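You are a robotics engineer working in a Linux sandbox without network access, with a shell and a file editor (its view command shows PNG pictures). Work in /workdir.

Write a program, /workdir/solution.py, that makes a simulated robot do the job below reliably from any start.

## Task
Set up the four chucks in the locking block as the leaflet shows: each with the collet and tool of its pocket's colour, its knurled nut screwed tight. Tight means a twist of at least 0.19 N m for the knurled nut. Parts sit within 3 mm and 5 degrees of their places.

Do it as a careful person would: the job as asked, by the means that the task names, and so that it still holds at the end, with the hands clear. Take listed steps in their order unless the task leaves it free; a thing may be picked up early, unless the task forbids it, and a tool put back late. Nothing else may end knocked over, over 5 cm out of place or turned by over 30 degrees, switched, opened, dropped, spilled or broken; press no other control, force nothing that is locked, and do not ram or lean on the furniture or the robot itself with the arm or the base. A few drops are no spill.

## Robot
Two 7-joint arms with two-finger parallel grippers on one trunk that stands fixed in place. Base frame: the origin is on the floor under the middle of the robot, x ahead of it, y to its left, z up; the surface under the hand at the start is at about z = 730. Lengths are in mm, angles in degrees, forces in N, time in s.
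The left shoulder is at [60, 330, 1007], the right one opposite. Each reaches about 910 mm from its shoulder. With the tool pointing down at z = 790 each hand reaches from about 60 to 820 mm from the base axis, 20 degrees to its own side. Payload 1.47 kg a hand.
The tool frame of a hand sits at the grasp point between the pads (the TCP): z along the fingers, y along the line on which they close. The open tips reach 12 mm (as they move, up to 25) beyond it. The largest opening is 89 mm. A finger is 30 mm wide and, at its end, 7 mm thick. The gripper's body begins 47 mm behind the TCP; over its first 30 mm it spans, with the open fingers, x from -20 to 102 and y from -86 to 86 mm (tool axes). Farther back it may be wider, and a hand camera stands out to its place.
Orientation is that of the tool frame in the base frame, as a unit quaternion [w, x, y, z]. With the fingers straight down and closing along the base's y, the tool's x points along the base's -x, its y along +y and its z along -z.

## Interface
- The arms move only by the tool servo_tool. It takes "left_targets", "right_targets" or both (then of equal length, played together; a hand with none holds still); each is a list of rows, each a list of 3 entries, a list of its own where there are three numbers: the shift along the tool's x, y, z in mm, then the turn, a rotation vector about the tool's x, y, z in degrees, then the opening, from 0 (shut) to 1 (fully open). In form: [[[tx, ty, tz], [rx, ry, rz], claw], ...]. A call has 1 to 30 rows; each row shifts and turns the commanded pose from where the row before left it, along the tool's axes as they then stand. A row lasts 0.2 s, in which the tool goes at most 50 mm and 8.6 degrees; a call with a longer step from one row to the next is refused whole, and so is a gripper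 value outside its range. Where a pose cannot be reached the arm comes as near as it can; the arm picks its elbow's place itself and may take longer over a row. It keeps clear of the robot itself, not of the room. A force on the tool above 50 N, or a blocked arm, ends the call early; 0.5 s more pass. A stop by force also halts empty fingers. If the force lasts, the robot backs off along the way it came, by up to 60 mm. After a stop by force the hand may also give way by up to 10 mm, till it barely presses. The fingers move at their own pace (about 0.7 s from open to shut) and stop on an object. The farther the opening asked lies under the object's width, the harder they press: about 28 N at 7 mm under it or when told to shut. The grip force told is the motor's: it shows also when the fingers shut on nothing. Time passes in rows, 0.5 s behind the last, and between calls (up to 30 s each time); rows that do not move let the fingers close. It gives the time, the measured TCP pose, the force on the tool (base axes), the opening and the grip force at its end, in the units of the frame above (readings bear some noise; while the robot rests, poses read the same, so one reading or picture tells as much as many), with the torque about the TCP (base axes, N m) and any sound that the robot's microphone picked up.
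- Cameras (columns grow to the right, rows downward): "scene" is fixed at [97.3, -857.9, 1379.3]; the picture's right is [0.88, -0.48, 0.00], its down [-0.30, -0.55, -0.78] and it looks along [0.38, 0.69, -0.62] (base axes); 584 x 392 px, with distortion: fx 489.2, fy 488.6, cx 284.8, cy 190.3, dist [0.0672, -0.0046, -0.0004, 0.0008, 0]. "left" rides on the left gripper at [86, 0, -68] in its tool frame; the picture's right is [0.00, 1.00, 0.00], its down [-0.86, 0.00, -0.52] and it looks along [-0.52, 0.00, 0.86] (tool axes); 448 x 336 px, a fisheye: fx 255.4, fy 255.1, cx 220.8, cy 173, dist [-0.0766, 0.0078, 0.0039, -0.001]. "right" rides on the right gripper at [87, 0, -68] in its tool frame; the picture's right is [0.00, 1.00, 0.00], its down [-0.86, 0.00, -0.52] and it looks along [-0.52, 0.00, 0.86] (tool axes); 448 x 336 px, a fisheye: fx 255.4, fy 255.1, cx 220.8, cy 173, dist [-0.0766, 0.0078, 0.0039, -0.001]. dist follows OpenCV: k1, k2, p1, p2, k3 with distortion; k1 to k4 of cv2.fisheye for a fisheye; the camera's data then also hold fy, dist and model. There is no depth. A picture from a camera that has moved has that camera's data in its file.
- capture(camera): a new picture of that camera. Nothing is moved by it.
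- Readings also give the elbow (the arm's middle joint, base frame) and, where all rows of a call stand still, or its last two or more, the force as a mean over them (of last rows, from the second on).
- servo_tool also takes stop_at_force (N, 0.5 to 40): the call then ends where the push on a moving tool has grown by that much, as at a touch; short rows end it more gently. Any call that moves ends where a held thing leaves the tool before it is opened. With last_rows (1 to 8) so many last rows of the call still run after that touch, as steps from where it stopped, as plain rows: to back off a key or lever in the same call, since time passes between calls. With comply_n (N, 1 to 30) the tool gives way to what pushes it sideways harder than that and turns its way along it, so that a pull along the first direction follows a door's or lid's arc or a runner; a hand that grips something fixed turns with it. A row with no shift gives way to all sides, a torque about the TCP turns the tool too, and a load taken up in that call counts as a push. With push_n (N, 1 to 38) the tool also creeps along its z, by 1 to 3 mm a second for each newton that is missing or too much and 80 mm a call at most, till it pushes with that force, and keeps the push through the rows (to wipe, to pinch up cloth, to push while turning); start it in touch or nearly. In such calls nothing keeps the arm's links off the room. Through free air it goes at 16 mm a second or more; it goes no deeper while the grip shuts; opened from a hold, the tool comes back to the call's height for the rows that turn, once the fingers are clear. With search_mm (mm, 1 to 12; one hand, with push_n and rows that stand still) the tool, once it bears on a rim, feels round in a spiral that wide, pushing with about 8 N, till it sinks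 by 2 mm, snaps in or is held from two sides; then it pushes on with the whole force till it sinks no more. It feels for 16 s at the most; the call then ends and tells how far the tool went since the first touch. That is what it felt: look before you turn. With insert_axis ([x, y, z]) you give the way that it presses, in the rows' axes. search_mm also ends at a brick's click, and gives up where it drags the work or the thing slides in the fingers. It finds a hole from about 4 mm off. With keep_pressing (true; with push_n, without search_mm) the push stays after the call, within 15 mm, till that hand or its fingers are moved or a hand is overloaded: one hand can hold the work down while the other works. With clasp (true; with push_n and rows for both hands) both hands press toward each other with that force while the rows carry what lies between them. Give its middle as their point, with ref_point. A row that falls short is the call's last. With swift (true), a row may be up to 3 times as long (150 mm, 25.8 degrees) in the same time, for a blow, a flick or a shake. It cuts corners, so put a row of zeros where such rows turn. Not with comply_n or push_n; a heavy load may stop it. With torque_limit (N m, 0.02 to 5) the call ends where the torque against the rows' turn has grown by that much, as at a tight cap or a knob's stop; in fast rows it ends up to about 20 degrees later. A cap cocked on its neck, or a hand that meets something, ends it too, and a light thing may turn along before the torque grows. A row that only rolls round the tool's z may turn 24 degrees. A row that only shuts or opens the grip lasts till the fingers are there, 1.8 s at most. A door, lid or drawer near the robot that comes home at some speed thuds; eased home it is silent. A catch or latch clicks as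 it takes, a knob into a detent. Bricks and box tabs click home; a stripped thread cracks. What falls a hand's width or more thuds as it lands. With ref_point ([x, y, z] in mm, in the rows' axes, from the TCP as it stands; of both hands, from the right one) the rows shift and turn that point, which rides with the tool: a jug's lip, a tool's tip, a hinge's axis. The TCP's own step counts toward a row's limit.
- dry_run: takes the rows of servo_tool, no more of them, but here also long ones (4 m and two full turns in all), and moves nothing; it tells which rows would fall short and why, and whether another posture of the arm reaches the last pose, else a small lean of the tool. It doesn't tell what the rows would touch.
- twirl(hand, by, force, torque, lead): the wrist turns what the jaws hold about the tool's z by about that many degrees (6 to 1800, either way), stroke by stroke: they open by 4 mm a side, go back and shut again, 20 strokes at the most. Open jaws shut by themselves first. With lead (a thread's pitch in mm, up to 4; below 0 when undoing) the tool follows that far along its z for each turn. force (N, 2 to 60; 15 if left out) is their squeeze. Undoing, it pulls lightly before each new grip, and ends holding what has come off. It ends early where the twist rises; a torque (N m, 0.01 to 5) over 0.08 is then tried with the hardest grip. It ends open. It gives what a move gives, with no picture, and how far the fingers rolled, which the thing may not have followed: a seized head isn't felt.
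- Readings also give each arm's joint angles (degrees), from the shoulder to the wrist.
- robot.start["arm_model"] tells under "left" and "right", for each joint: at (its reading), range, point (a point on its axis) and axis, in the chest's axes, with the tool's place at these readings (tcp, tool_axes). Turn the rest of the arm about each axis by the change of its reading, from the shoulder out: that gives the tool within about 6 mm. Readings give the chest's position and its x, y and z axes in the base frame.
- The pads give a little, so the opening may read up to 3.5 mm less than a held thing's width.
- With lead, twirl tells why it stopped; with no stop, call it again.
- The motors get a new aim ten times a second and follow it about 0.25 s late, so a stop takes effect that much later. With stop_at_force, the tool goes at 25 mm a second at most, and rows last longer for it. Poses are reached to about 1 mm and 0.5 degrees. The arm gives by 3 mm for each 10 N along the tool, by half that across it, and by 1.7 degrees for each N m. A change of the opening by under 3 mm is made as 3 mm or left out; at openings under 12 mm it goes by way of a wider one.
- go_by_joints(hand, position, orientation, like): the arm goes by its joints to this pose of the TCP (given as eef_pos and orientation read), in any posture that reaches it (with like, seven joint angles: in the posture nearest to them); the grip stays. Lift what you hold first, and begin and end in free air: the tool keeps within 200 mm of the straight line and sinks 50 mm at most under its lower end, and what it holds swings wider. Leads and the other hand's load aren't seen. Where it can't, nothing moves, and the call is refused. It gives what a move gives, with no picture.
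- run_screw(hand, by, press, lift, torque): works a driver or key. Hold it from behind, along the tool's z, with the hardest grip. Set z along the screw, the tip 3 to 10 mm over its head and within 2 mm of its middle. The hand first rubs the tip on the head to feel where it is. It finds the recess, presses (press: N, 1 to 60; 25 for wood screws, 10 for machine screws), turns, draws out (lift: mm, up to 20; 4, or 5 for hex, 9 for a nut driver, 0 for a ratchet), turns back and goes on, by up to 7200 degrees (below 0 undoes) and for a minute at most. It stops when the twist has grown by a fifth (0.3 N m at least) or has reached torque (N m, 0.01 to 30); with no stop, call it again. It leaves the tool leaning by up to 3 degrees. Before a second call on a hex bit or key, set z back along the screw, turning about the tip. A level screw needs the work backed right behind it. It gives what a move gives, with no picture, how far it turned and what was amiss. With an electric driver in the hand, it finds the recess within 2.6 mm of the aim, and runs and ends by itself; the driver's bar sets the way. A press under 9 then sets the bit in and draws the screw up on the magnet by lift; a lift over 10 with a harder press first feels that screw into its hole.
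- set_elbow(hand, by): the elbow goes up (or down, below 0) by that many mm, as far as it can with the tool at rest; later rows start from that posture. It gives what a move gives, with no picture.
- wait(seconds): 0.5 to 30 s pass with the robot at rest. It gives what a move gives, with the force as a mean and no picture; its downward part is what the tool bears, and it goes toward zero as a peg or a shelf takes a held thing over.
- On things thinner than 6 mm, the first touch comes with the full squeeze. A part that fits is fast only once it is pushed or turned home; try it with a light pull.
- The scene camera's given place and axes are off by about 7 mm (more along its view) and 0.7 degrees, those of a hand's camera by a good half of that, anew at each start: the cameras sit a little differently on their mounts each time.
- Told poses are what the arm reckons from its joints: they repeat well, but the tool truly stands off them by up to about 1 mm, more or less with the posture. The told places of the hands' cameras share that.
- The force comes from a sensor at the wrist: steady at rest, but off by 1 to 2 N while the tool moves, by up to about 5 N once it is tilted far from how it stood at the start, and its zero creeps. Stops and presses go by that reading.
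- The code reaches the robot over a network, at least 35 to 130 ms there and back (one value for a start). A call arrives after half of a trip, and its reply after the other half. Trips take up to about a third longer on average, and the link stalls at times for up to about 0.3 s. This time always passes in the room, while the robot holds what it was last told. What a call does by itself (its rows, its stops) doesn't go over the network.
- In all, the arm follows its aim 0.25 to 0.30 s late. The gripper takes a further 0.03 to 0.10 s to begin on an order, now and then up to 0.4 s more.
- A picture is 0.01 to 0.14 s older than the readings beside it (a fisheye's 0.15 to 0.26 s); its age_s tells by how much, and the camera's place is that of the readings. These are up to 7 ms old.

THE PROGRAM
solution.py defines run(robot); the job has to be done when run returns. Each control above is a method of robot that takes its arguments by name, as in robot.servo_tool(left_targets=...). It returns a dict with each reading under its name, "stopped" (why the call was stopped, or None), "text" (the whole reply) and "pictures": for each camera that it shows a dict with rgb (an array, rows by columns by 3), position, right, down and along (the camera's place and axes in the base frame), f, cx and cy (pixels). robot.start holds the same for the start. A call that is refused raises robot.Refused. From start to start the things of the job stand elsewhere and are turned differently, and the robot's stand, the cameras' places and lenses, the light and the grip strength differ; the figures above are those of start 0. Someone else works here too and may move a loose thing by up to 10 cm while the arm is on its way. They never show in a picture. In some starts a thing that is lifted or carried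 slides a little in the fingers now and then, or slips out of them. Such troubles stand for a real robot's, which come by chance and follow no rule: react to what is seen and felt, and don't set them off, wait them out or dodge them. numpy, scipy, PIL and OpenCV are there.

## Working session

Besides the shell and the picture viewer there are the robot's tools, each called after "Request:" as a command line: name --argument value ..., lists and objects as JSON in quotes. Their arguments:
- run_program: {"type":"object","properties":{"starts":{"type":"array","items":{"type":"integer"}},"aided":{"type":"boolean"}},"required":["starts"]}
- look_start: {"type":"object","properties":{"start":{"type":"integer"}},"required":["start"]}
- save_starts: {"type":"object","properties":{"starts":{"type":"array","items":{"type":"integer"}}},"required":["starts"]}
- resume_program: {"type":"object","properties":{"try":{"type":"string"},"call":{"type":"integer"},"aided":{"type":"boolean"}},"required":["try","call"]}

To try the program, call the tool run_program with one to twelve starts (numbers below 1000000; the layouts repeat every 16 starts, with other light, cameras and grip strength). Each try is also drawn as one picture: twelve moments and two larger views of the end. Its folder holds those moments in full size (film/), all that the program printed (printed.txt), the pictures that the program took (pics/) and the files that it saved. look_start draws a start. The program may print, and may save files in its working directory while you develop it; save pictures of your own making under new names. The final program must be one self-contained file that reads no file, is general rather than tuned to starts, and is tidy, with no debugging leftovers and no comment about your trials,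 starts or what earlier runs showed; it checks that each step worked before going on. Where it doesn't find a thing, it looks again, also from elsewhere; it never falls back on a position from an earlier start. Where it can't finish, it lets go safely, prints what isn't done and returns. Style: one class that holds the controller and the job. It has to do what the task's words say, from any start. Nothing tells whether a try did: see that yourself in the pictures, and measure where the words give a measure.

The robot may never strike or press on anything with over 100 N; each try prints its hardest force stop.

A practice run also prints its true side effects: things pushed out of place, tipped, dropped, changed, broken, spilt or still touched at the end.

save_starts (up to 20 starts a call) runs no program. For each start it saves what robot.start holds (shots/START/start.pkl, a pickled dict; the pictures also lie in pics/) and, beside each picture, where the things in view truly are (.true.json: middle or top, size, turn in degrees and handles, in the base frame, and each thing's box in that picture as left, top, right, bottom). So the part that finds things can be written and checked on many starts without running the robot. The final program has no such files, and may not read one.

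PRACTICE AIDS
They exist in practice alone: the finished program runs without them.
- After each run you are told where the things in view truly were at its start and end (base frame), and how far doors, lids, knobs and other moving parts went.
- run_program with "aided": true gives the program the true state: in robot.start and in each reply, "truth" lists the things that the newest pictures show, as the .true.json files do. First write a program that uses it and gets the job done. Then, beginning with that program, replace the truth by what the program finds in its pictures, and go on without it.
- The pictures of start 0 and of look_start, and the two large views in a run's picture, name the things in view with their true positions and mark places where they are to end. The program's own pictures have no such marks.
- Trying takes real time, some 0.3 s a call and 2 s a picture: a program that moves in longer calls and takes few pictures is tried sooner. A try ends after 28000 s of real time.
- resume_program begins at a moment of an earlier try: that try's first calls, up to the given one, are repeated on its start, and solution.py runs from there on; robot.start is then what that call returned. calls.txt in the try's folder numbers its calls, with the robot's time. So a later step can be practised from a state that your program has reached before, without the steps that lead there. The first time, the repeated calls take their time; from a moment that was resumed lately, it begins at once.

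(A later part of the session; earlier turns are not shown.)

Request:
run_program --starts '[0,5,6,7,8,9,10,11,12,13,14,15]' --aided true

```text
start 0: the program ran to its end; ended at 83 s after 57 calls; force stops 0; side effects: none; picture: runs/013_start0/film.png
truly, at the start (base frame, mm): collet chuck middle [378.0, 18.0, 788.0], turned -18.0 degrees; red collet middle [304.0, 209.0, 759.0], turned 66.0 degrees; twist drill middle [529.0, -375.0, 788.0], turned -90.0 degrees; collet chuck middle [306.0, 266.0, 788.0], turned 93.0 degrees; yellow collet middle [387.0, -202.0, 759.0], turned 56.0 degrees; reamer middle [529.0, -425.0, 789.0], turned -90.0 degrees; collet chuck middle [320.0, -81.0, 788.0], turned 142.0 degrees; green collet middle [373.0, 130.0, 759.0], turned -14.0 degrees; edge finder middle [529.0, -325.0, 781.0], turned -90.0 degrees; collet chuck middle [591.0, 55.0, 788.0], turned 125.0 degrees; blue collet middle [601.0, 140.0, 759.0], turned 23.0 degrees; spot drill middle [529.0, -275.0, 783.0], turned -90.0 degrees; knurled nut middle [330.0, -189.0, 753.0], turned 13.0 degrees; knurled nut middle [591.0, -179.0, 753.0], turned -54.0 degrees; knurled nut middle [321.0, -466.0, 753.0], turned -29.0 degrees; knurled nut middle [450.0, -269.0, 753.0], turned 124.0 degrees
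truly, at the end (base frame, mm): collet chuck middle [378.0, 18.0, 788.0], turned -18.0 degrees; red collet middle [304.0, 209.0, 759.0], turned 66.0 degrees; twist drill middle [529.0, -375.0, 788.0], turned -90.0 degrees; collet chuck middle [306.0, 266.0, 788.0], turned 93.0 degrees; yellow collet middle [387.0, -202.0, 759.0], turned 56.0 degrees; reamer middle [529.0, -425.0, 789.0], turned -90.0 degrees; collet chuck middle [320.0, -81.0, 788.0], turned 142.0 degrees; green collet middle [373.0, 130.0, 759.0], turned -14.0 degrees; edge finder middle [529.0, -325.0, 781.0], turned -90.0 degrees; collet chuck middle [591.0, 55.0, 788.0], turned 125.0 degrees; blue collet middle [601.0, 140.0, 759.0], turned 23.0 degrees; spot drill middle [529.0, -275.0, 783.0], turned -90.0 degrees; knurled nut middle [330.0, -189.0, 753.0], turned 13.0 degrees; knurled nut middle [591.0, -179.0, 753.0], turned -54.0 degrees; knurled nut middle [321.0, -466.0, 753.0], turned -29.0 degrees; knurled nut middle [450.0, -269.0, 753.0], turned 124.0 degrees

start 5: the program ran to its end; ended at 78 s after 57 calls; force stops 0; side effects: none; picture: runs/013_start5/film.png
truly, at the start (base frame, mm): collet chuck middle [456.0, 295.0, 788.0], turned 177.0 degrees; red collet middle [641.0, 273.0, 759.0], turned 119.0 degrees; twist drill middle [679.0, -225.0, 788.0], turned -90.0 degrees; collet chuck middle [753.0, 436.0, 788.0], turned -159.0 degrees; yellow collet middle [450.0, 26.0, 759.0], turned 39.0 degrees; reamer middle [679.0, -275.0, 789.0], turned -90.0 degrees; collet chuck middle [497.0, 103.0, 788.0], turned 74.0 degrees; green collet middle [551.0, 99.0, 759.0], turned 90.0 degrees; edge finder middle [679.0, -175.0, 781.0], turned -90.0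 degrees; collet chuck middle [433.0, 474.0, 776.0], turned 143.0 degrees; blue collet middle [751.0, 351.0, 759.0], turned -142.0 degrees; spot drill middle [679.0, -125.0, 783.0], turned -90.0 degrees; knurled nut middle [530.0, 37.0, 753.0], turned -105.0 degrees; knurled nut middle [746.0, 41.0, 753.0], turned -165.0 degrees; knurled nut middle [751.0, -183.0, 753.0], turned -159.0 degrees; knurled nut middle [595.0, -271.0, 753.0], turned -112.0 degrees
truly, at the end (base frame, mm): collet chuck middle [456.0, 295.0, 788.0], turned 177.0 degrees; red collet middle [641.0, 273.0, 759.0], turned 119.0 degrees; twist drill middle [679.0, -225.0, 788.0], turned -90.0 degrees; collet chuck middle [753.0, 436.0, 788.0], turned -159.0 degrees; yellow collet middle [450.0, 26.0, 759.0], turned 39.0 degrees; reamer middle [679.0, -275.0, 789.0], turned -90.0 degrees; collet chuck middle [497.0, 103.0, 788.0], turned 74.0 degrees; green collet middle [551.0, 99.0, 759.0], turned 90.0 degrees; edge finder middle [679.0, -175.0, 781.0], turned -90.0 degrees; collet chuck middle [433.0, 474.0, 776.0], turned 143.0 degrees; blue collet middle [751.0, 351.0, 759.0], turned -142.0 degrees; spot drill middle [679.0, -125.0, 783.0], turned -90.0 degrees; knurled nut middle [530.0, 37.0, 753.0], turned -105.0 degrees; knurled nut middle [746.0, 41.0, 753.0], turned -165.0 degrees; knurled nut middle [751.0, -183.0, 753.0], turned -159.0 degrees; knurled nut middle [595.0, -271.0, 753.0], turned -112.0 degrees

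start 6: the program ran to its end; ended at 81 s after 57 calls; force stops 0; side effects: none; picture: runs/013_start6/film.png
truly, at the start (base frame, mm): collet chuck middle [646.0, 268.0, 788.0], turned 161.0 degrees; red collet middle [358.0, 173.0, 759.0], turned -151.0 degrees; twist drill middle [579.0, -425.0, 788.0], turned -90.0 degrees; collet chuck middle [659.0, 175.0, 788.0], turned -117.0 degrees; yellow collet middle [464.0, -9.0, 759.0], turned 57.0 degrees; reamer middle [579.0, -475.0, 789.0], turned -90.0 degrees; collet chuck middle [643.0, -78.0, 788.0], turned -28.0 degrees; green collet middle [417.0, 265.0, 759.0], turned -12.0 degrees; edge finder middle [579.0, -375.0, 781.0], turned -90.0 degrees; collet chuck middle [621.0, 68.0, 788.0], turned -177.0 degrees; blue collet middle [360.0, -118.0, 759.0], turned -179.0 degrees; spot drill middle [579.0, -325.0, 783.0], turned -90.0 degrees; knurled nut middle [414.0, -312.0, 753.0], turned 131.0 degrees; knurled nut middle [677.0, -464.0, 750.0], turned -130.0 degrees; knurled nut middle [342.0, -515.0, 748.0], turned -151.0 degrees; knurled nut middle [522.0, -496.0, 753.0], turned -158.0 degrees
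truly, at the end (base frame, mm): collet chuck middle [646.0, 268.0, 788.0], turned 161.0 degrees; red collet middle [358.0, 173.0, 759.0], turned -151.0 degrees; twist drill middle [579.0, -425.0, 788.0], turned -90.0 degrees; collet chuck middle [659.0, 175.0, 788.0], turned -117.0 degrees; yellow collet middle [464.0, -9.0, 759.0], turned 57.0 degrees; reamer middle [579.0, -475.0, 789.0], turned -90.0 degrees; collet chuck middle [643.0, -78.0, 788.0], turned -28.0 degrees; green collet middle [417.0, 265.0, 759.0], turned -12.0 degrees; edge finder middle [579.0, -375.0, 781.0], turned -90.0 degrees; collet chuck middle [621.0, 68.0, 788.0], turned -177.0 degrees; blue collet middle [360.0, -118.0, 759.0], turned -179.0 degrees; spot drill middle [579.0, -325.0, 783.0], turned -90.0 degrees; knurled nut middle [414.0, -312.0, 753.0], turned 131.0 degrees; knurled nut middle [677.0, -464.0, 750.0], turned -130.0 degrees; knurled nut middle [342.0, -515.0, 748.0], turned -151.0 degrees; knurled nut middle [522.0, -496.0, 753.0], turned -158.0 degrees

start 7: the program ran to its end; ended at 77 s after 57 calls; force stops 0; side effects: none; picture: runs/013_start7/film.png
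truly, at the start (base frame, mm): collet chuck middle [742.0, 327.0, 788.0], turned 10.0 degrees; red collet middle [427.0, 370.0, 741.0], turned 144.0 degrees; twist drill middle [679.0, -275.0, 788.0], turned -90.0 degrees; collet chuck middle [706.0, 426.0, 788.0], turned -142.0 degrees; yellow collet middle [531.0, 254.0, 759.0], turned 28.0 degrees; reamer middle [679.0, -325.0, 789.0], turned -90.0 degrees; collet chuck middle [589.0, 275.0, 791.0], turned -90.0 degrees; green collet middle [544.0, 441.0, 747.0], turned 115.0 degrees; edge finder middle [679.0, -225.0, 781.0], turned -90.0 degrees; collet chuck middle [747.0, 35.0, 788.0], turned -118.0 degrees; blue collet middle [556.0, -20.0, 759.0], turned 145.0 degrees; spot drill middle [679.0, -175.0, 783.0], turned -90.0 degrees; knurled nut middle [451.0, 32.0, 753.0], turned 55.0 degrees; knurled nut middle [492.0, -94.0, 753.0], turned 45.0 degrees; knurled nut middle [759.0, -310.0, 753.0], turned 161.0 degrees; knurled nut middle [579.0, -256.0, 753.0], turned -26.0 degrees
truly, at the end (base frame, mm): collet chuck middle [742.0, 327.0, 788.0], turned 10.0 degrees; red collet middle [427.0, 370.0, 741.0], turned 144.0 degrees; twist drill middle [679.0, -275.0, 788.0], turned -90.0 degrees; collet chuck middle [706.0, 426.0, 788.0], turned -142.0 degrees; yellow collet middle [531.0, 254.0, 759.0], turned 28.0 degrees; reamer middle [679.0, -325.0, 789.0], turned -90.0 degrees; collet chuck middle [589.0, 275.0, 791.0], turned -90.0 degrees; green collet middle [544.0, 441.0, 747.0], turned 115.0 degrees; edge finder middle [679.0, -225.0, 781.0], turned -90.0 degrees; collet chuck middle [747.0, 35.0, 788.0], turned -118.0 degrees; blue collet middle [556.0, -20.0, 759.0], turned 145.0 degrees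; spot drill middle [679.0, -175.0, 783.0], turned -90.0 degrees; knurled nut middle [451.0, 32.0, 753.0], turned 55.0 degrees; knurled nut middle [492.0, -94.0, 753.0], turned 45.0 degrees; knurled nut middle [759.0, -310.0, 753.0], turned 161.0 degrees; knurled nut middle [579.0, -256.0, 753.0], turned -26.0 degrees

start 8: the program ran to its end; ended at 80 s after 57 calls; force stops 0; side effects: none; picture: runs/013_start8/film.png
truly, at the start (base frame, mm): collet chuck middle [469.0, 376.0, 788.0], turned 78.0 degrees; red collet middle [602.0, 90.0, 759.0], turned 72.0 degrees; twist drill middle [529.0, -325.0, 788.0], turned -90.0 degrees; collet chuck middle [414.0, 144.0, 763.0], turned 150.0 degrees; yellow collet middle [562.0, -32.0, 759.0], turned 25.0 degrees; reamer middle [529.0, -375.0, 789.0], turned -90.0 degrees; collet chuck middle [404.0, 28.0, 788.0], turned -107.0 degrees; green collet middle [371.0, 348.0, 759.0], turned -169.0 degrees; edge finder middle [529.0, -275.0, 781.0], turned -90.0 degrees; collet chuck middle [667.0, 467.0, 751.0], turned 120.0 degrees; blue collet middle [387.0, 255.0, 759.0], turned 153.0 degrees; spot drill middle [529.0, -225.0, 783.0], turned -90.0 degrees; knurled nut middle [337.0, -127.0, 753.0], turned 11.0 degrees; knurled nut middle [345.0, -238.0, 753.0], turned 63.0 degrees; knurled nut middle [467.0, -259.0, 753.0], turned 115.0 degrees; knurled nut middle [338.0, -407.0, 753.0], turned -162.0 degrees
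truly, at the end (base frame, mm): collet chuck middle [469.0, 376.0, 788.0], turned 78.0 degrees; red collet middle [602.0, 90.0, 759.0], turned 72.0 degrees; twist drill middle [529.0, -325.0, 788.0], turned -90.0 degrees; collet chuck middle [414.0, 144.0, 763.0], turned 150.0 degrees; yellow collet middle [562.0, -32.0, 759.0], turned 25.0 degrees; reamer middle [529.0, -375.0, 789.0], turned -90.0 degrees; collet chuck middle [404.0, 28.0, 788.0], turned -107.0 degrees; green collet middle [371.0, 348.0, 759.0], turned -169.0 degrees; edge finder middle [529.0, -275.0, 781.0], turned -90.0 degrees; collet chuck middle [667.0, 467.0, 751.0], turned 120.0 degrees; blue collet middle [387.0, 255.0, 759.0], turned 153.0 degrees; spot drill middle [529.0, -225.0, 783.0], turned -90.0 degrees; knurled nut middle [337.0, -127.0, 753.0], turned 11.0 degrees; knurled nut middle [345.0, -238.0, 753.0], turned 63.0 degrees; knurled nut middle [467.0, -259.0, 753.0], turned 115.0 degrees; knurled nut middle [338.0, -407.0, 753.0], turned -162.0 degrees

start 9: the program ran to its end; ended at 78 s after 57 calls; force stops 0; side effects: none; picture: runs/013_start9/film.png
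truly, at the start (base frame, mm): collet chuck middle [516.0, 24.0, 788.0], turned -41.0 degrees; red collet middle [458.0, -45.0, 759.0], turned 119.0 degrees; twist drill middle [679.0, -375.0, 788.0], turned -90.0 degrees; collet chuck middle [759.0, 260.0, 788.0], turned -45.0 degrees; yellow collet middle [691.0, 345.0, 747.0], turned -152.0 degrees; reamer middle [679.0, -425.0, 789.0], turned -90.0 degrees; collet chuck middle [549.0, 319.0, 788.0], turned -117.0 degrees; green collet middle [434.0, 151.0, 747.0], turned -25.0 degrees; edge finder middle [679.0, -325.0, 781.0], turned -90.0 degrees; collet chuck middle [719.0, 47.0, 788.0], turned -94.0 degrees; blue collet middle [528.0, 184.0, 759.0], turned -50.0 degrees; spot drill middle [679.0, -275.0, 783.0], turned -90.0 degrees; knurled nut middle [543.0, -107.0, 753.0], turned 143.0 degrees; knurled nut middle [506.0, -412.0, 753.0], turned -150.0 degrees; knurled nut middle [596.0, -478.0, 750.0], turned -25.0 degrees; knurled nut middle [454.0, -243.0, 753.0], turned 150.0 degrees
truly, at the end (base frame, mm): collet chuck middle [516.0, 24.0, 788.0], turned -41.0 degrees; red collet middle [458.0, -45.0, 759.0], turned 119.0 degrees; twist drill middle [679.0, -375.0, 788.0], turned -90.0 degrees; collet chuck middle [759.0, 260.0, 788.0], turned -45.0 degrees; yellow collet middle [691.0, 345.0, 747.0], turned -152.0 degrees; reamer middle [679.0, -425.0, 789.0], turned -90.0 degrees; collet chuck middle [549.0, 319.0, 788.0], turned -117.0 degrees; green collet middle [434.0, 151.0, 747.0], turned -25.0 degrees; edge finder middle [679.0, -325.0, 781.0], turned -90.0 degrees; collet chuck middle [719.0, 47.0, 788.0], turned -94.0 degrees; blue collet middle [528.0, 184.0, 759.0], turned -50.0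 degrees; spot drill middle [679.0, -275.0, 783.0], turned -90.0 degrees; knurled nut middle [543.0, -107.0, 753.0], turned 143.0 degrees; knurled nut middle [506.0, -412.0, 753.0], turned -150.0 degrees; knurled nut middle [596.0, -478.0, 750.0], turned -25.0 degrees; knurled nut middle [454.0, -243.0, 753.0], turned 150.0 degrees

start 10: the program ran to its end; ended at 83 s after 57 calls; force stops 0; side effects: none; picture: runs/013_start10/film.png
truly, at the start (base frame, mm): collet chuck middle [424.0, 15.0, 788.0], turned -70.0 degrees; red collet middle [533.0, 270.0, 759.0], turned -103.0 degrees; twist drill middle [579.0, -425.0, 788.0], turned -90.0 degrees; collet chuck middle [628.0, 292.0, 776.0], turned -11.0 degrees; yellow collet middle [460.0, -103.0, 759.0], turned 94.0 degrees; reamer middle [579.0, -475.0, 789.0], turned -90.0 degrees; collet chuck middle [645.0, 22.0, 788.0], turned -141.0 degrees; green collet middle [370.0, 271.0, 759.0], turned 100.0 degrees; edge finder middle [579.0, -375.0, 781.0], turned -90.0 degrees; collet chuck middle [657.0, 202.0, 788.0], turned 144.0 degrees; blue collet middle [649.0, -71.0, 759.0], turned 119.0 degrees; spot drill middle [579.0, -325.0, 783.0], turned -90.0 degrees; knurled nut middle [444.0, -514.0, 753.0], turned -147.0 degrees; knurled nut middle [378.0, -127.0, 753.0], turned 119.0 degrees; knurled nut middle [666.0, -387.0, 753.0], turned -116.0 degrees; knurled nut middle [384.0, -331.0, 753.0], turned -162.0 degrees
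truly, at the end (base frame, mm): collet chuck middle [424.0, 15.0, 788.0], turned -70.0 degrees; red collet middle [533.0, 270.0, 759.0], turned -103.0 degrees; twist drill middle [579.0, -425.0, 788.0], turned -90.0 degrees; collet chuck middle [628.0, 292.0, 776.0], turned -11.0 degrees; yellow collet middle [460.0, -103.0, 759.0], turned 94.0 degrees; reamer middle [579.0, -475.0, 789.0], turned -90.0 degrees; collet chuck middle [645.0, 22.0, 788.0], turned -141.0 degrees; green collet middle [370.0, 271.0, 759.0], turned 100.0 degrees; edge finder middle [579.0, -375.0, 781.0], turned -90.0 degrees; collet chuck middle [657.0, 202.0, 788.0], turned 144.0 degrees; blue collet middle [649.0, -71.0, 759.0], turned 119.0 degrees; spot drill middle [579.0, -325.0, 783.0], turned -90.0 degrees; knurled nut middle [444.0, -514.0, 753.0], turned -147.0 degrees; knurled nut middle [378.0, -127.0, 753.0], turned 119.0 degrees; knurled nut middle [666.0, -387.0, 753.0], turned -116.0 degrees; knurled nut middle [384.0, -331.0, 753.0], turned -162.0 degrees

start 11: the program ran to its end; ended at 80 s after 57 calls; force stops 0; side effects: none; picture: runs/013_start11/film.png
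truly, at the start (base frame, mm): collet chuck middle [439.0, 410.0, 791.0], turned -90.0 degrees; red collet middle [306.0, 93.0, 759.0], turned -174.0 degrees; twist drill middle [529.0, -225.0, 788.0], turned -90.0 degrees; collet chuck middle [478.0, 500.0, 754.0], turned -169.0 degrees; yellow collet middle [279.0, 210.0, 741.0], turned 73.0 degrees; reamer middle [529.0, -275.0, 789.0], turned -90.0 degrees; collet chuck middle [449.0, 491.0, 776.0], turned -76.0 degrees; green collet middle [381.0, 189.0, 759.0], turned 55.0 degrees; edge finder middle [529.0, -175.0, 781.0], turned -90.0 degrees; collet chuck middle [608.0, 361.0, 788.0], turned 67.0 degrees; blue collet middle [379.0, 72.0, 759.0], turned -109.0 degrees; spot drill middle [529.0, -125.0, 783.0], turned -90.0 degrees; knurled nut middle [602.0, -116.0, 753.0], turned 174.0 degrees; knurled nut middle [459.0, -182.0, 753.0], turned -48.0 degrees; knurled nut middle [352.0, -138.0, 753.0], turned -21.0 degrees; knurled nut middle [287.0, -287.0, 748.0], turned -167.0 degrees
truly, at the end (base frame, mm): collet chuck middle [439.0, 410.0, 791.0], turned -90.0 degrees; red collet middle [306.0, 93.0, 759.0], turned -174.0 degrees; twist drill middle [529.0, -225.0, 788.0], turned -90.0 degrees; collet chuck middle [478.0, 500.0, 754.0], turned -169.0 degrees; yellow collet middle [279.0, 210.0, 741.0], turned 73.0 degrees; reamer middle [529.0, -275.0, 789.0], turned -90.0 degrees; collet chuck middle [449.0, 491.0, 776.0], turned -76.0 degrees; green collet middle [381.0, 189.0, 759.0], turned 55.0 degrees; edge finder middle [529.0, -175.0, 781.0], turned -90.0 degrees; collet chuck middle [608.0, 361.0, 788.0], turned 67.0 degrees; blue collet middle [379.0, 72.0, 759.0], turned -109.0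 degrees; spot drill middle [529.0, -125.0, 783.0], turned -90.0 degrees; knurled nut middle [602.0, -116.0, 753.0], turned 174.0 degrees; knurled nut middle [459.0, -182.0, 753.0], turned -48.0 degrees; knurled nut middle [352.0, -138.0, 753.0], turned -21.0 degrees; knurled nut middle [287.0, -287.0, 748.0], turned -167.0 degrees

start 12: the program ran to its end; ended at 84 s after 57 calls; force stops 0; side effects: none; picture: runs/013_start12/film.png
truly, at the start (base frame, mm): collet chuck middle [459.0, 75.0, 788.0], turned -14.0 degrees; red collet middle [325.0, 160.0, 741.0], turned 103.0 degrees; twist drill middle [579.0, -375.0, 788.0], turned -90.0 degrees; collet chuck middle [333.0, 234.0, 776.0], turned -13.0 degrees; yellow collet middle [632.0, 310.0, 759.0], turned 60.0 degrees; reamer middle [579.0, -425.0, 789.0], turned -90.0 degrees; collet chuck middle [414.0, 299.0, 788.0], turned 61.0 degrees; green collet middle [392.0, 17.0, 759.0], turned 2.0 degrees; edge finder middle [579.0, -325.0, 781.0], turned -90.0 degrees; collet chuck middle [634.0, 90.0, 788.0], turned 120.0 degrees; blue collet middle [612.0, -11.0, 759.0], turned 38.0 degrees; spot drill middle [579.0, -275.0, 783.0], turned -90.0 degrees; knurled nut middle [337.0, -319.0, 749.0], turned -116.0 degrees; knurled nut middle [365.0, -116.0, 753.0], turned 153.0 degrees; knurled nut middle [553.0, -479.0, 750.0], turned 134.0 degrees; knurled nut middle [368.0, -210.0, 753.0], turned -133.0 degrees
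truly, at the end (base frame, mm): collet chuck middle [459.0, 75.0, 788.0], turned -14.0 degrees; red collet middle [325.0, 160.0, 741.0], turned 103.0 degrees; twist drill middle [579.0, -375.0, 788.0], turned -90.0 degrees; collet chuck middle [333.0, 234.0, 776.0], turned -13.0 degrees; yellow collet middle [632.0, 310.0, 759.0], turned 60.0 degrees; reamer middle [579.0, -425.0, 789.0], turned -90.0 degrees; collet chuck middle [414.0, 299.0, 788.0], turned 61.0 degrees; green collet middle [392.0, 17.0, 759.0], turned 2.0 degrees; edge finder middle [579.0, -325.0, 781.0], turned -90.0 degrees; collet chuck middle [634.0, 90.0, 788.0], turned 120.0 degrees; blue collet middle [612.0, -11.0, 759.0], turned 38.0 degrees; spot drill middle [579.0, -275.0, 783.0], turned -90.0 degrees; knurled nut middle [337.0, -319.0, 749.0], turned -116.0 degrees; knurled nut middle [365.0, -116.0, 753.0], turned 153.0 degrees; knurled nut middle [553.0, -479.0, 750.0], turned 134.0 degrees; knurled nut middle [368.0, -210.0, 753.0], turned -133.0 degrees

start 13: the program ran to its end; ended at 81 s after 57 calls; force stops 0; side effects: none; picture: runs/013_start13/film.png
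truly, at the start (base frame, mm): collet chuck middle [701.0, 187.0, 788.0], turned 93.0 degrees; red collet middle [374.0, 255.0, 741.0], turned -64.0 degrees; twist drill middle [629.0, -375.0, 788.0], turned -90.0 degrees; collet chuck middle [662.0, 327.0, 788.0], turned -78.0 degrees; yellow collet middle [481.0, -224.0, 759.0], turned 125.0 degrees; reamer middle [629.0, -425.0, 789.0], turned -90.0 degrees; collet chuck middle [408.0, 27.0, 788.0], turned 85.0 degrees; green collet middle [486.0, 255.0, 759.0], turned -23.0 degrees; edge finder middle [629.0, -325.0, 781.0], turned -90.0 degrees; collet chuck middle [664.0, 403.0, 750.0], turned -6.0 degrees; blue collet middle [455.0, -125.0, 759.0], turned -172.0 degrees; spot drill middle [629.0, -275.0, 783.0], turned -90.0 degrees; knurled nut middle [560.0, -480.0, 749.0], turned -11.0 degrees; knurled nut middle [701.0, -58.0, 753.0], turned -156.0 degrees; knurled nut middle [533.0, -304.0, 753.0], turned 42.0 degrees; knurled nut middle [677.0, -304.0, 753.0], turned 71.0 degrees
truly, at the end (base frame, mm): collet chuck middle [701.0, 187.0, 788.0], turned 93.0 degrees; red collet middle [374.0, 255.0, 741.0], turned -64.0 degrees; twist drill middle [629.0, -375.0, 788.0], turned -90.0 degrees; collet chuck middle [662.0, 327.0, 788.0], turned -78.0 degrees; yellow collet middle [481.0, -224.0, 759.0], turned 125.0 degrees; reamer middle [629.0, -425.0, 789.0], turned -90.0 degrees; collet chuck middle [408.0, 27.0, 788.0], turned 85.0 degrees; green collet middle [486.0, 255.0, 759.0], turned -23.0 degrees; edge finder middle [629.0, -325.0, 781.0], turned -90.0 degrees; collet chuck middle [664.0, 403.0, 750.0], turned -6.0 degrees; blue collet middle [455.0, -125.0, 759.0], turned -172.0 degrees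; spot drill middle [629.0, -275.0, 783.0], turned -90.0 degrees; knurled nut middle [560.0, -480.0, 749.0], turned -11.0 degrees; knurled nut middle [701.0, -58.0, 753.0], turned -156.0 degrees; knurled nut middle [533.0, -304.0, 753.0], turned 42.0 degrees; knurled nut middle [677.0, -304.0, 753.0], turned 71.0 degrees

start 14: the program ran to its end; ended at 81 s after 57 calls; force stops 0; side effects: none; picture: runs/013_start14/film.png
truly, at the start (base frame, mm): collet chuck middle [439.0, 360.0, 791.0], turned -90.0 degrees; red collet middle [497.0, 427.0, 759.0], turned 136.0 degrees; twist drill middle [529.0, -275.0, 788.0], turned -90.0 degrees; collet chuck middle [558.0, 421.0, 788.0], turned -14.0 degrees; yellow collet middle [350.0, -96.0, 759.0], turned -121.0 degrees; reamer middle [529.0, -325.0, 789.0], turned -90.0 degrees; collet chuck middle [520.0, 212.0, 787.0], turned -175.0 degrees; green collet middle [300.0, 415.0, 759.0], turned -91.0 degrees; edge finder middle [529.0, -225.0, 781.0], turned -90.0 degrees; collet chuck middle [287.0, 224.0, 776.0], turned -44.0 degrees; blue collet middle [366.0, 32.0, 759.0], turned -110.0 degrees; spot drill middle [529.0, -175.0, 783.0], turned -90.0 degrees; knurled nut middle [286.0, -160.0, 748.0], turned -15.0 degrees; knurled nut middle [347.0, -296.0, 753.0], turned 30.0 degrees; knurled nut middle [600.0, -383.0, 748.0], turned -172.0 degrees; knurled nut middle [450.0, -381.0, 749.0], turned -24.0 degrees
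truly, at the end (base frame, mm): collet chuck middle [439.0, 360.0, 791.0], turned -90.0 degrees; red collet middle [497.0, 427.0, 759.0], turned 136.0 degrees; twist drill middle [529.0, -275.0, 788.0], turned -90.0 degrees; collet chuck middle [558.0, 421.0, 788.0], turned -14.0 degrees; yellow collet middle [350.0, -96.0, 759.0], turned -121.0 degrees; reamer middle [529.0, -325.0, 789.0], turned -90.0 degrees; collet chuck middle [520.0, 212.0, 787.0], turned -175.0 degrees; green collet middle [300.0, 415.0, 759.0], turned -91.0 degrees; edge finder middle [529.0, -225.0, 781.0], turned -90.0 degrees; collet chuck middle [287.0, 224.0, 776.0], turned -44.0 degrees; blue collet middle [366.0, 32.0, 759.0], turned -110.0 degrees; spot drill middle [529.0, -175.0, 783.0], turned -90.0 degrees; knurled nut middle [286.0, -160.0, 748.0], turned -15.0 degrees; knurled nut middle [347.0, -296.0, 753.0], turned 30.0 degrees; knurled nut middle [600.0, -383.0, 748.0], turned -172.0 degrees; knurled nut middle [450.0, -381.0, 749.0], turned -24.0 degrees

start 15: the program ran to its end; ended at 76 s after 57 calls; force stops 0; side effects: none; picture: runs/013_start15/film.png
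truly, at the start (base frame, mm): collet chuck middle [746.0, 51.0, 788.0], turned -14.0 degrees; red collet middle [563.0, -67.0, 759.0], turned -103.0 degrees; twist drill middle [679.0, -425.0, 788.0], turned -90.0 degrees; collet chuck middle [459.0, 99.0, 788.0], turned -136.0 degrees; yellow collet middle [765.0, 226.0, 759.0], turned 83.0 degrees; reamer middle [679.0, -475.0, 789.0], turned -90.0 degrees; collet chuck middle [589.0, 125.0, 791.0], turned -90.0 degrees; green collet middle [694.0, 265.0, 759.0], turned 30.0 degrees; edge finder middle [679.0, -375.0, 781.0], turned -90.0 degrees; collet chuck middle [746.0, 131.0, 788.0], turned -132.0 degrees; blue collet middle [519.0, -34.0, 759.0], turned -16.0 degrees; spot drill middle [679.0, -325.0, 783.0], turned -90.0 degrees; knurled nut middle [537.0, -156.0, 753.0], turned -128.0 degrees; knurled nut middle [435.0, -45.0, 748.0], turned -18.0 degrees; knurled nut middle [681.0, -536.0, 748.0], turned 105.0 degrees; knurled nut middle [456.0, -514.0, 750.0], turned -46.0 degrees
truly, at the end (base frame, mm): collet chuck middle [746.0, 51.0, 788.0], turned -14.0 degrees; red collet middle [563.0, -67.0, 759.0], turned -103.0 degrees; twist drill middle [679.0, -425.0, 788.0], turned -90.0 degrees; collet chuck middle [459.0, 99.0, 788.0], turned -136.0 degrees; yellow collet middle [765.0, 226.0, 759.0], turned 83.0 degrees; reamer middle [679.0, -475.0, 789.0], turned -90.0 degrees; collet chuck middle [589.0, 125.0, 791.0], turned -90.0 degrees; green collet middle [694.0, 265.0, 759.0], turned 30.0 degrees; edge finder middle [679.0, -375.0, 781.0], turned -90.0 degrees; collet chuck middle [746.0, 131.0, 788.0], turned -132.0 degrees; blue collet middle [519.0, -34.0, 759.0], turned -16.0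 degrees; spot drill middle [679.0, -325.0, 783.0], turned -90.0 degrees; knurled nut middle [537.0, -156.0, 753.0], turned -128.0 degrees; knurled nut middle [435.0, -45.0, 748.0], turned -18.0 degrees; knurled nut middle [681.0, -536.0, 748.0], turned 105.0 degrees; knurled nut middle [456.0, -514.0, 750.0], turned -46.0 degrees
```

```bash
cd /workdir/runs; cat 013*/printed.txt; for d in 013*; do ls $d/pics/*.png | wc -l; done | tr '\n' ' '
```

```text
21 21 21 21 21 21 21 21 21 21 21 21 
```

```bash
cd /workdir; ls; ls dev; cat dev/cam.py dev/kin.py dev/xlib.py
```

```text
dev
pics
runs
shots
solution.py
start0
cal0.pkl
cam.py
e1.py
e2.py
e3.py
e4.py
e5.py
e6.py
e7.py
e8.py
e9.py
fit.py
k1.py
kin.py
m1.py
m2.py
mk.sh
mont.py
sheet0.png
sheet1.png
sheet2.png
sheet3.png
t.png
t2.png
truth.py
xlib.py
import numpy as np, cv2, pickle, json
from PIL import Image
def load_start(s): return pickle.load(open(f'/workdir/shots/{s}/start.pkl','rb'))
def load_pic(path):
    p=json.load(open(path.replace('.png','.json')))
    for k in ('position','right','down','along','dist'): p[k]=np.array(p[k],float)
    p['rgb']=np.array(Image.open(path).convert('RGB'))
    return p
def Rc(p): return np.array([p['right'],p['down'],p['along']],float)
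def project(p,X):
    X=np.asarray(X,float); c=(X-p['position'])@Rc(p).T
    d=p['dist']
    if p['model']=='fisheye':
        r=np.hypot(c[...,0],c[...,1])+1e-12; t=np.arctan2(r,c[...,2]); t2=t*t
        td=t*(1+t2*(d[0]+t2*(d[1]+t2*(d[2]+t2*d[3]))))
        x=c[...,0]/r*td; y=c[...,1]/r*td
    else:
        a=c[...,0]/c[...,2]; b=c[...,1]/c[...,2]; r2=a*a+b*b
        k=1+r2*(d[0]+r2*(d[1]+r2*d[4]))
        x=a*k+2*d[2]*a*b+d[3]*(r2+2*a*a); y=b*k+d[2]*(r2+2*b*b)+2*d[3]*a*b
    return np.stack([x*p['f']+p['cx'],y*p['fy']+p['cy']],-1)
def ray(p,uv):
    uv=np.asarray(uv,float); x=(uv[...,0]-p['cx'])/p['f']; y=(uv[...,1]-p['cy'])/p['fy']; d=p['dist']
    if p['model']=='fisheye':
        td=np.hypot(x,y)+1e-12; t=td.copy()
        for _ in range(12):
            t2=t*t; t=td/(1+t2*(d[0]+t2*(d[1]+t2*(d[2]+t2*d[3]))))
        c=np.stack([x/td*np.sin(t),y/td*np.sin(t),np.cos(t)],-1)
    else:
        a,b=x.copy(),y.copy()
        for _ in range(12):
            r2=a*a+b*b; k=1+r2*(d[0]+r2*(d[1]+r2*d[4]))
            a=(x-2*d[2]*a*b-d[3]*(r2+2*a*a))/k; b=(y-d[2]*(r2+2*b*b)-2*d[3]*a*b)/k
        c=np.stack([a,b,np.ones_like(a)],-1); c/=np.linalg.norm(c,axis=-1,keepdims=True)
    return c@Rc(p)
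def on_z(p,uv,z):
    r=ray(p,uv); return p['position']+r*((z-p['position'][2])/r[...,2])[...,None]
def ortho(p,x0,x1,y0,y1,z,res=1.0):
    xs=np.arange(x1,x0,-res); ys=np.arange(y1,y0,-res)
    X,Y=np.meshgrid(xs,ys,indexing='ij')
    uv=project(p,np.stack([X,Y,np.full_like(X,z)],-1)).astype(np.float32)
    return cv2.remap(p['rgb'],uv[...,0],uv[...,1],cv2.INTER_CUBIC)
def fk(model,q):
    """q (...,7) deg -> points (...,8,3), axes (...,7,3), R (...,3,3) in chest frame"""
    q=np.asarray(q,float); sh=q.shape[:-1]
    R=np.broadcast_to(np.eye(3),sh+(3,3)); t=np.zeros(sh+(3,)); pts=[];ax=[]
    for i in range(7):
        a=np.array(model['axis'][i]); a=a/np.linalg.norm(a); c=np.array(model['point'][i])
        pts.append(R@c+t); ax.append(R@a)
        K=np.array([[0,-a[2],a[1]],[a[2],0,-a[0]],[-a[1],a[0],0]]); th=np.radians(q[...,i]-model['at'][i])[...,None,None]
        R=R@(np.eye(3)+np.sin(th)*K+(1-np.cos(th))*(K@K)); t=pts[-1]-R@c
    pts.append(R@np.array(model['tcp'])+t)
    return np.stack(pts,-2)+[0,0,1007],np.stack(ax,-2),R@np.array(model['tool_axes']).T
def ik(model,p,R,side,it=40):
    p=np.atleast_2d(p).astype(float); R=R.reshape(-1,3,3); n=len(p)
    az=np.degrees(np.arctan2(p[:,1]-side*330,p[:,0]-60))
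    cam=R[:,:,0]; cy=np.degrees(np.arctan2(cam[:,1],cam[:,0]))
    q=np.tile([0,10,0,100,0,60,0.],(n,1)); q[:,0]=-side*az; q[:,6]=np.clip(side*((cy-az+180)%360-180),-160,160)
    lo,hi=np.array(model['range']).T
    for k in range(it):
        P,A,Q=fk(model,q)
        e=np.concatenate([(p-P[:,7])/300,Rot.from_matrix(R@Q.transpose(0,2,1)).as_rotvec()],1)
        J=np.concatenate([np.cross(A,P[:,7:8]-P[:,:7])/300,A],2).transpose(0,2,1)
        Ji=J.transpose(0,2,1)@np.linalg.inv(J@J.transpose(0,2,1)+1e-3*np.eye(6))
        b=np.zeros((n,7)); b[:,2]=-np.radians(q[:,2])*0.5*(k<it-8)
        d=(Ji@(e-(J@b[...,None])[...,0])[...,None])[...,0]+b
        d*=np.minimum(1,0.4/np.abs(d).max(1,keepdims=True).clip(1e-9))
        q=np.clip(q+np.degrees(d),lo+3,hi-3)
    return q,np.linalg.norm(e,axis=1)*300
import numpy as np, cv2, time, pickle
from scipy.spatial.transform import Rotation as Rot
def qR(q): return Rot.from_quat([q[1],q[2],q[3],q[0]]).as_matrix()
def Rq(R):
    q=Rot.from_matrix(R).as_quat(); return [float(q[3]),float(q[0]),float(q[1]),float(q[2])]
def rz(a): return Rot.from_euler('z',a,degrees=True).as_matrix()
def ry(a): return Rot.from_euler('y',a,degrees=True).as_matrix()
def rx(a): return Rot.from_euler('x',a,degrees=True).as_matrix()
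DOWN=np.diag([-1.,1,-1])
def down(yaw=0,pitch=0,roll=0): return rz(yaw)@ry(-pitch)@rx(roll)@DOWN
CAM=np.array([86.5,0,-68.])
class X:
    def __init__(s,robot):
        s.r=robot; s.st=dict(robot.start); s.claw={h:min(1,s.st[h+'_width']/88.8) for h in('left','right')}
    def upd(s,r,show=False):
        s.st.update(r); s.last=r
        if r.get('stopped') or show: print('   STOP:',str(r.get('stopped'))[:110])
        return r
    def pose(s,h): return np.array(s.st[h+'_eef_pos'],float),qR(s.st[h+'_orientation'])
    def rep(s,h,tag=''):
        p,R=s.pose(h); e=Rot.from_matrix(R@DOWN.T).as_euler("ZYX",degrees=True); np.set_printoptions(suppress=True)
        print(f"{tag:14s} t={s.st['time_s']:.1f} p={np.round(p,1)} ypr={np.round(e,1)} F={s.st[h+'_contact_force']} T={s.st[h+'_ft_torque']} w={s.st[h+'_width']} g={s.st[h+'_grip_force']}")
    def rows(s,p0,R0,p,R,claw,step=45,ang=8):
        rv=Rot.from_matrix(R0.T@R).as_rotvec(degrees=True); d=np.asarray(p,float)-p0
        n=int(max(1,np.ceil(np.linalg.norm(d)/step),np.ceil(np.linalg.norm(rv)/ang)))
        out=[]
        for i in range(n):
            Ri=R0@Rot.from_rotvec(rv*i/n,degrees=True).as_matrix()
            out.append([(Ri.T@d/n).tolist(),(rv/n).tolist(),claw])
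        return out
    def servo(s,h,rows,**k):
        for i in range(0,len(rows),30):
            r=s.upd(s.r.servo_tool(**{h+'_targets':rows[i:i+30]},**k))
            if r.get('stopped'): break
        return r
    def move(s,h,p,R=None,claw=None,step=45,ang=8,**k):
        p0,R0=s.pose(h)
        if claw is not None: s.claw[h]=claw
        return s.servo(h,s.rows(p0,R0,p,R0 if R is None else R,s.claw[h],step,ang),**k)
    def by(s,h,d,**k): return s.move(h,s.pose(h)[0]+np.array(d,float),**k)
    def grip(s,h,c):
        s.claw[h]=c; return s.servo(h,[[[0,0,0],[0,0,0],c]])
    def cap(s,h):
        r=s.r.capture(camera=h); return r['pictures'][h]
    def look(s,h,pt,dist,yaw=0,pitch=0):
        R=down(yaw,pitch); al=R@np.array([-0.52,0,0.857])
        s.move(h,np.array(pt)-al*dist-R@CAM,R); s.still(h,1); return s.cap(h)
    def still(s,h,n=2): return s.servo(h,[[[0,0,0],[0,0,0],s.claw[h]]]*n)
    def tr(s,name,near,cam=None):
        if cam: r=s.r.capture(camera=cam); s.st.update(r)
        T=s.st['truth']; T=T['things'] if isinstance(T,dict) else T
        c=[t for t in T if name in t['name']]
        if not c: print('not seen',name); return
        t=min(c,key=lambda t:np.linalg.norm(np.array(t['centre'][:2])-near[:2])); print('   truth',t['name'],t['centre'],t['yaw'],t['tilt'],t['foot_top_z']); return t
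    def exact(s,h,p,R,n=2):
        for i in range(n): s.move(h,p,R)
```

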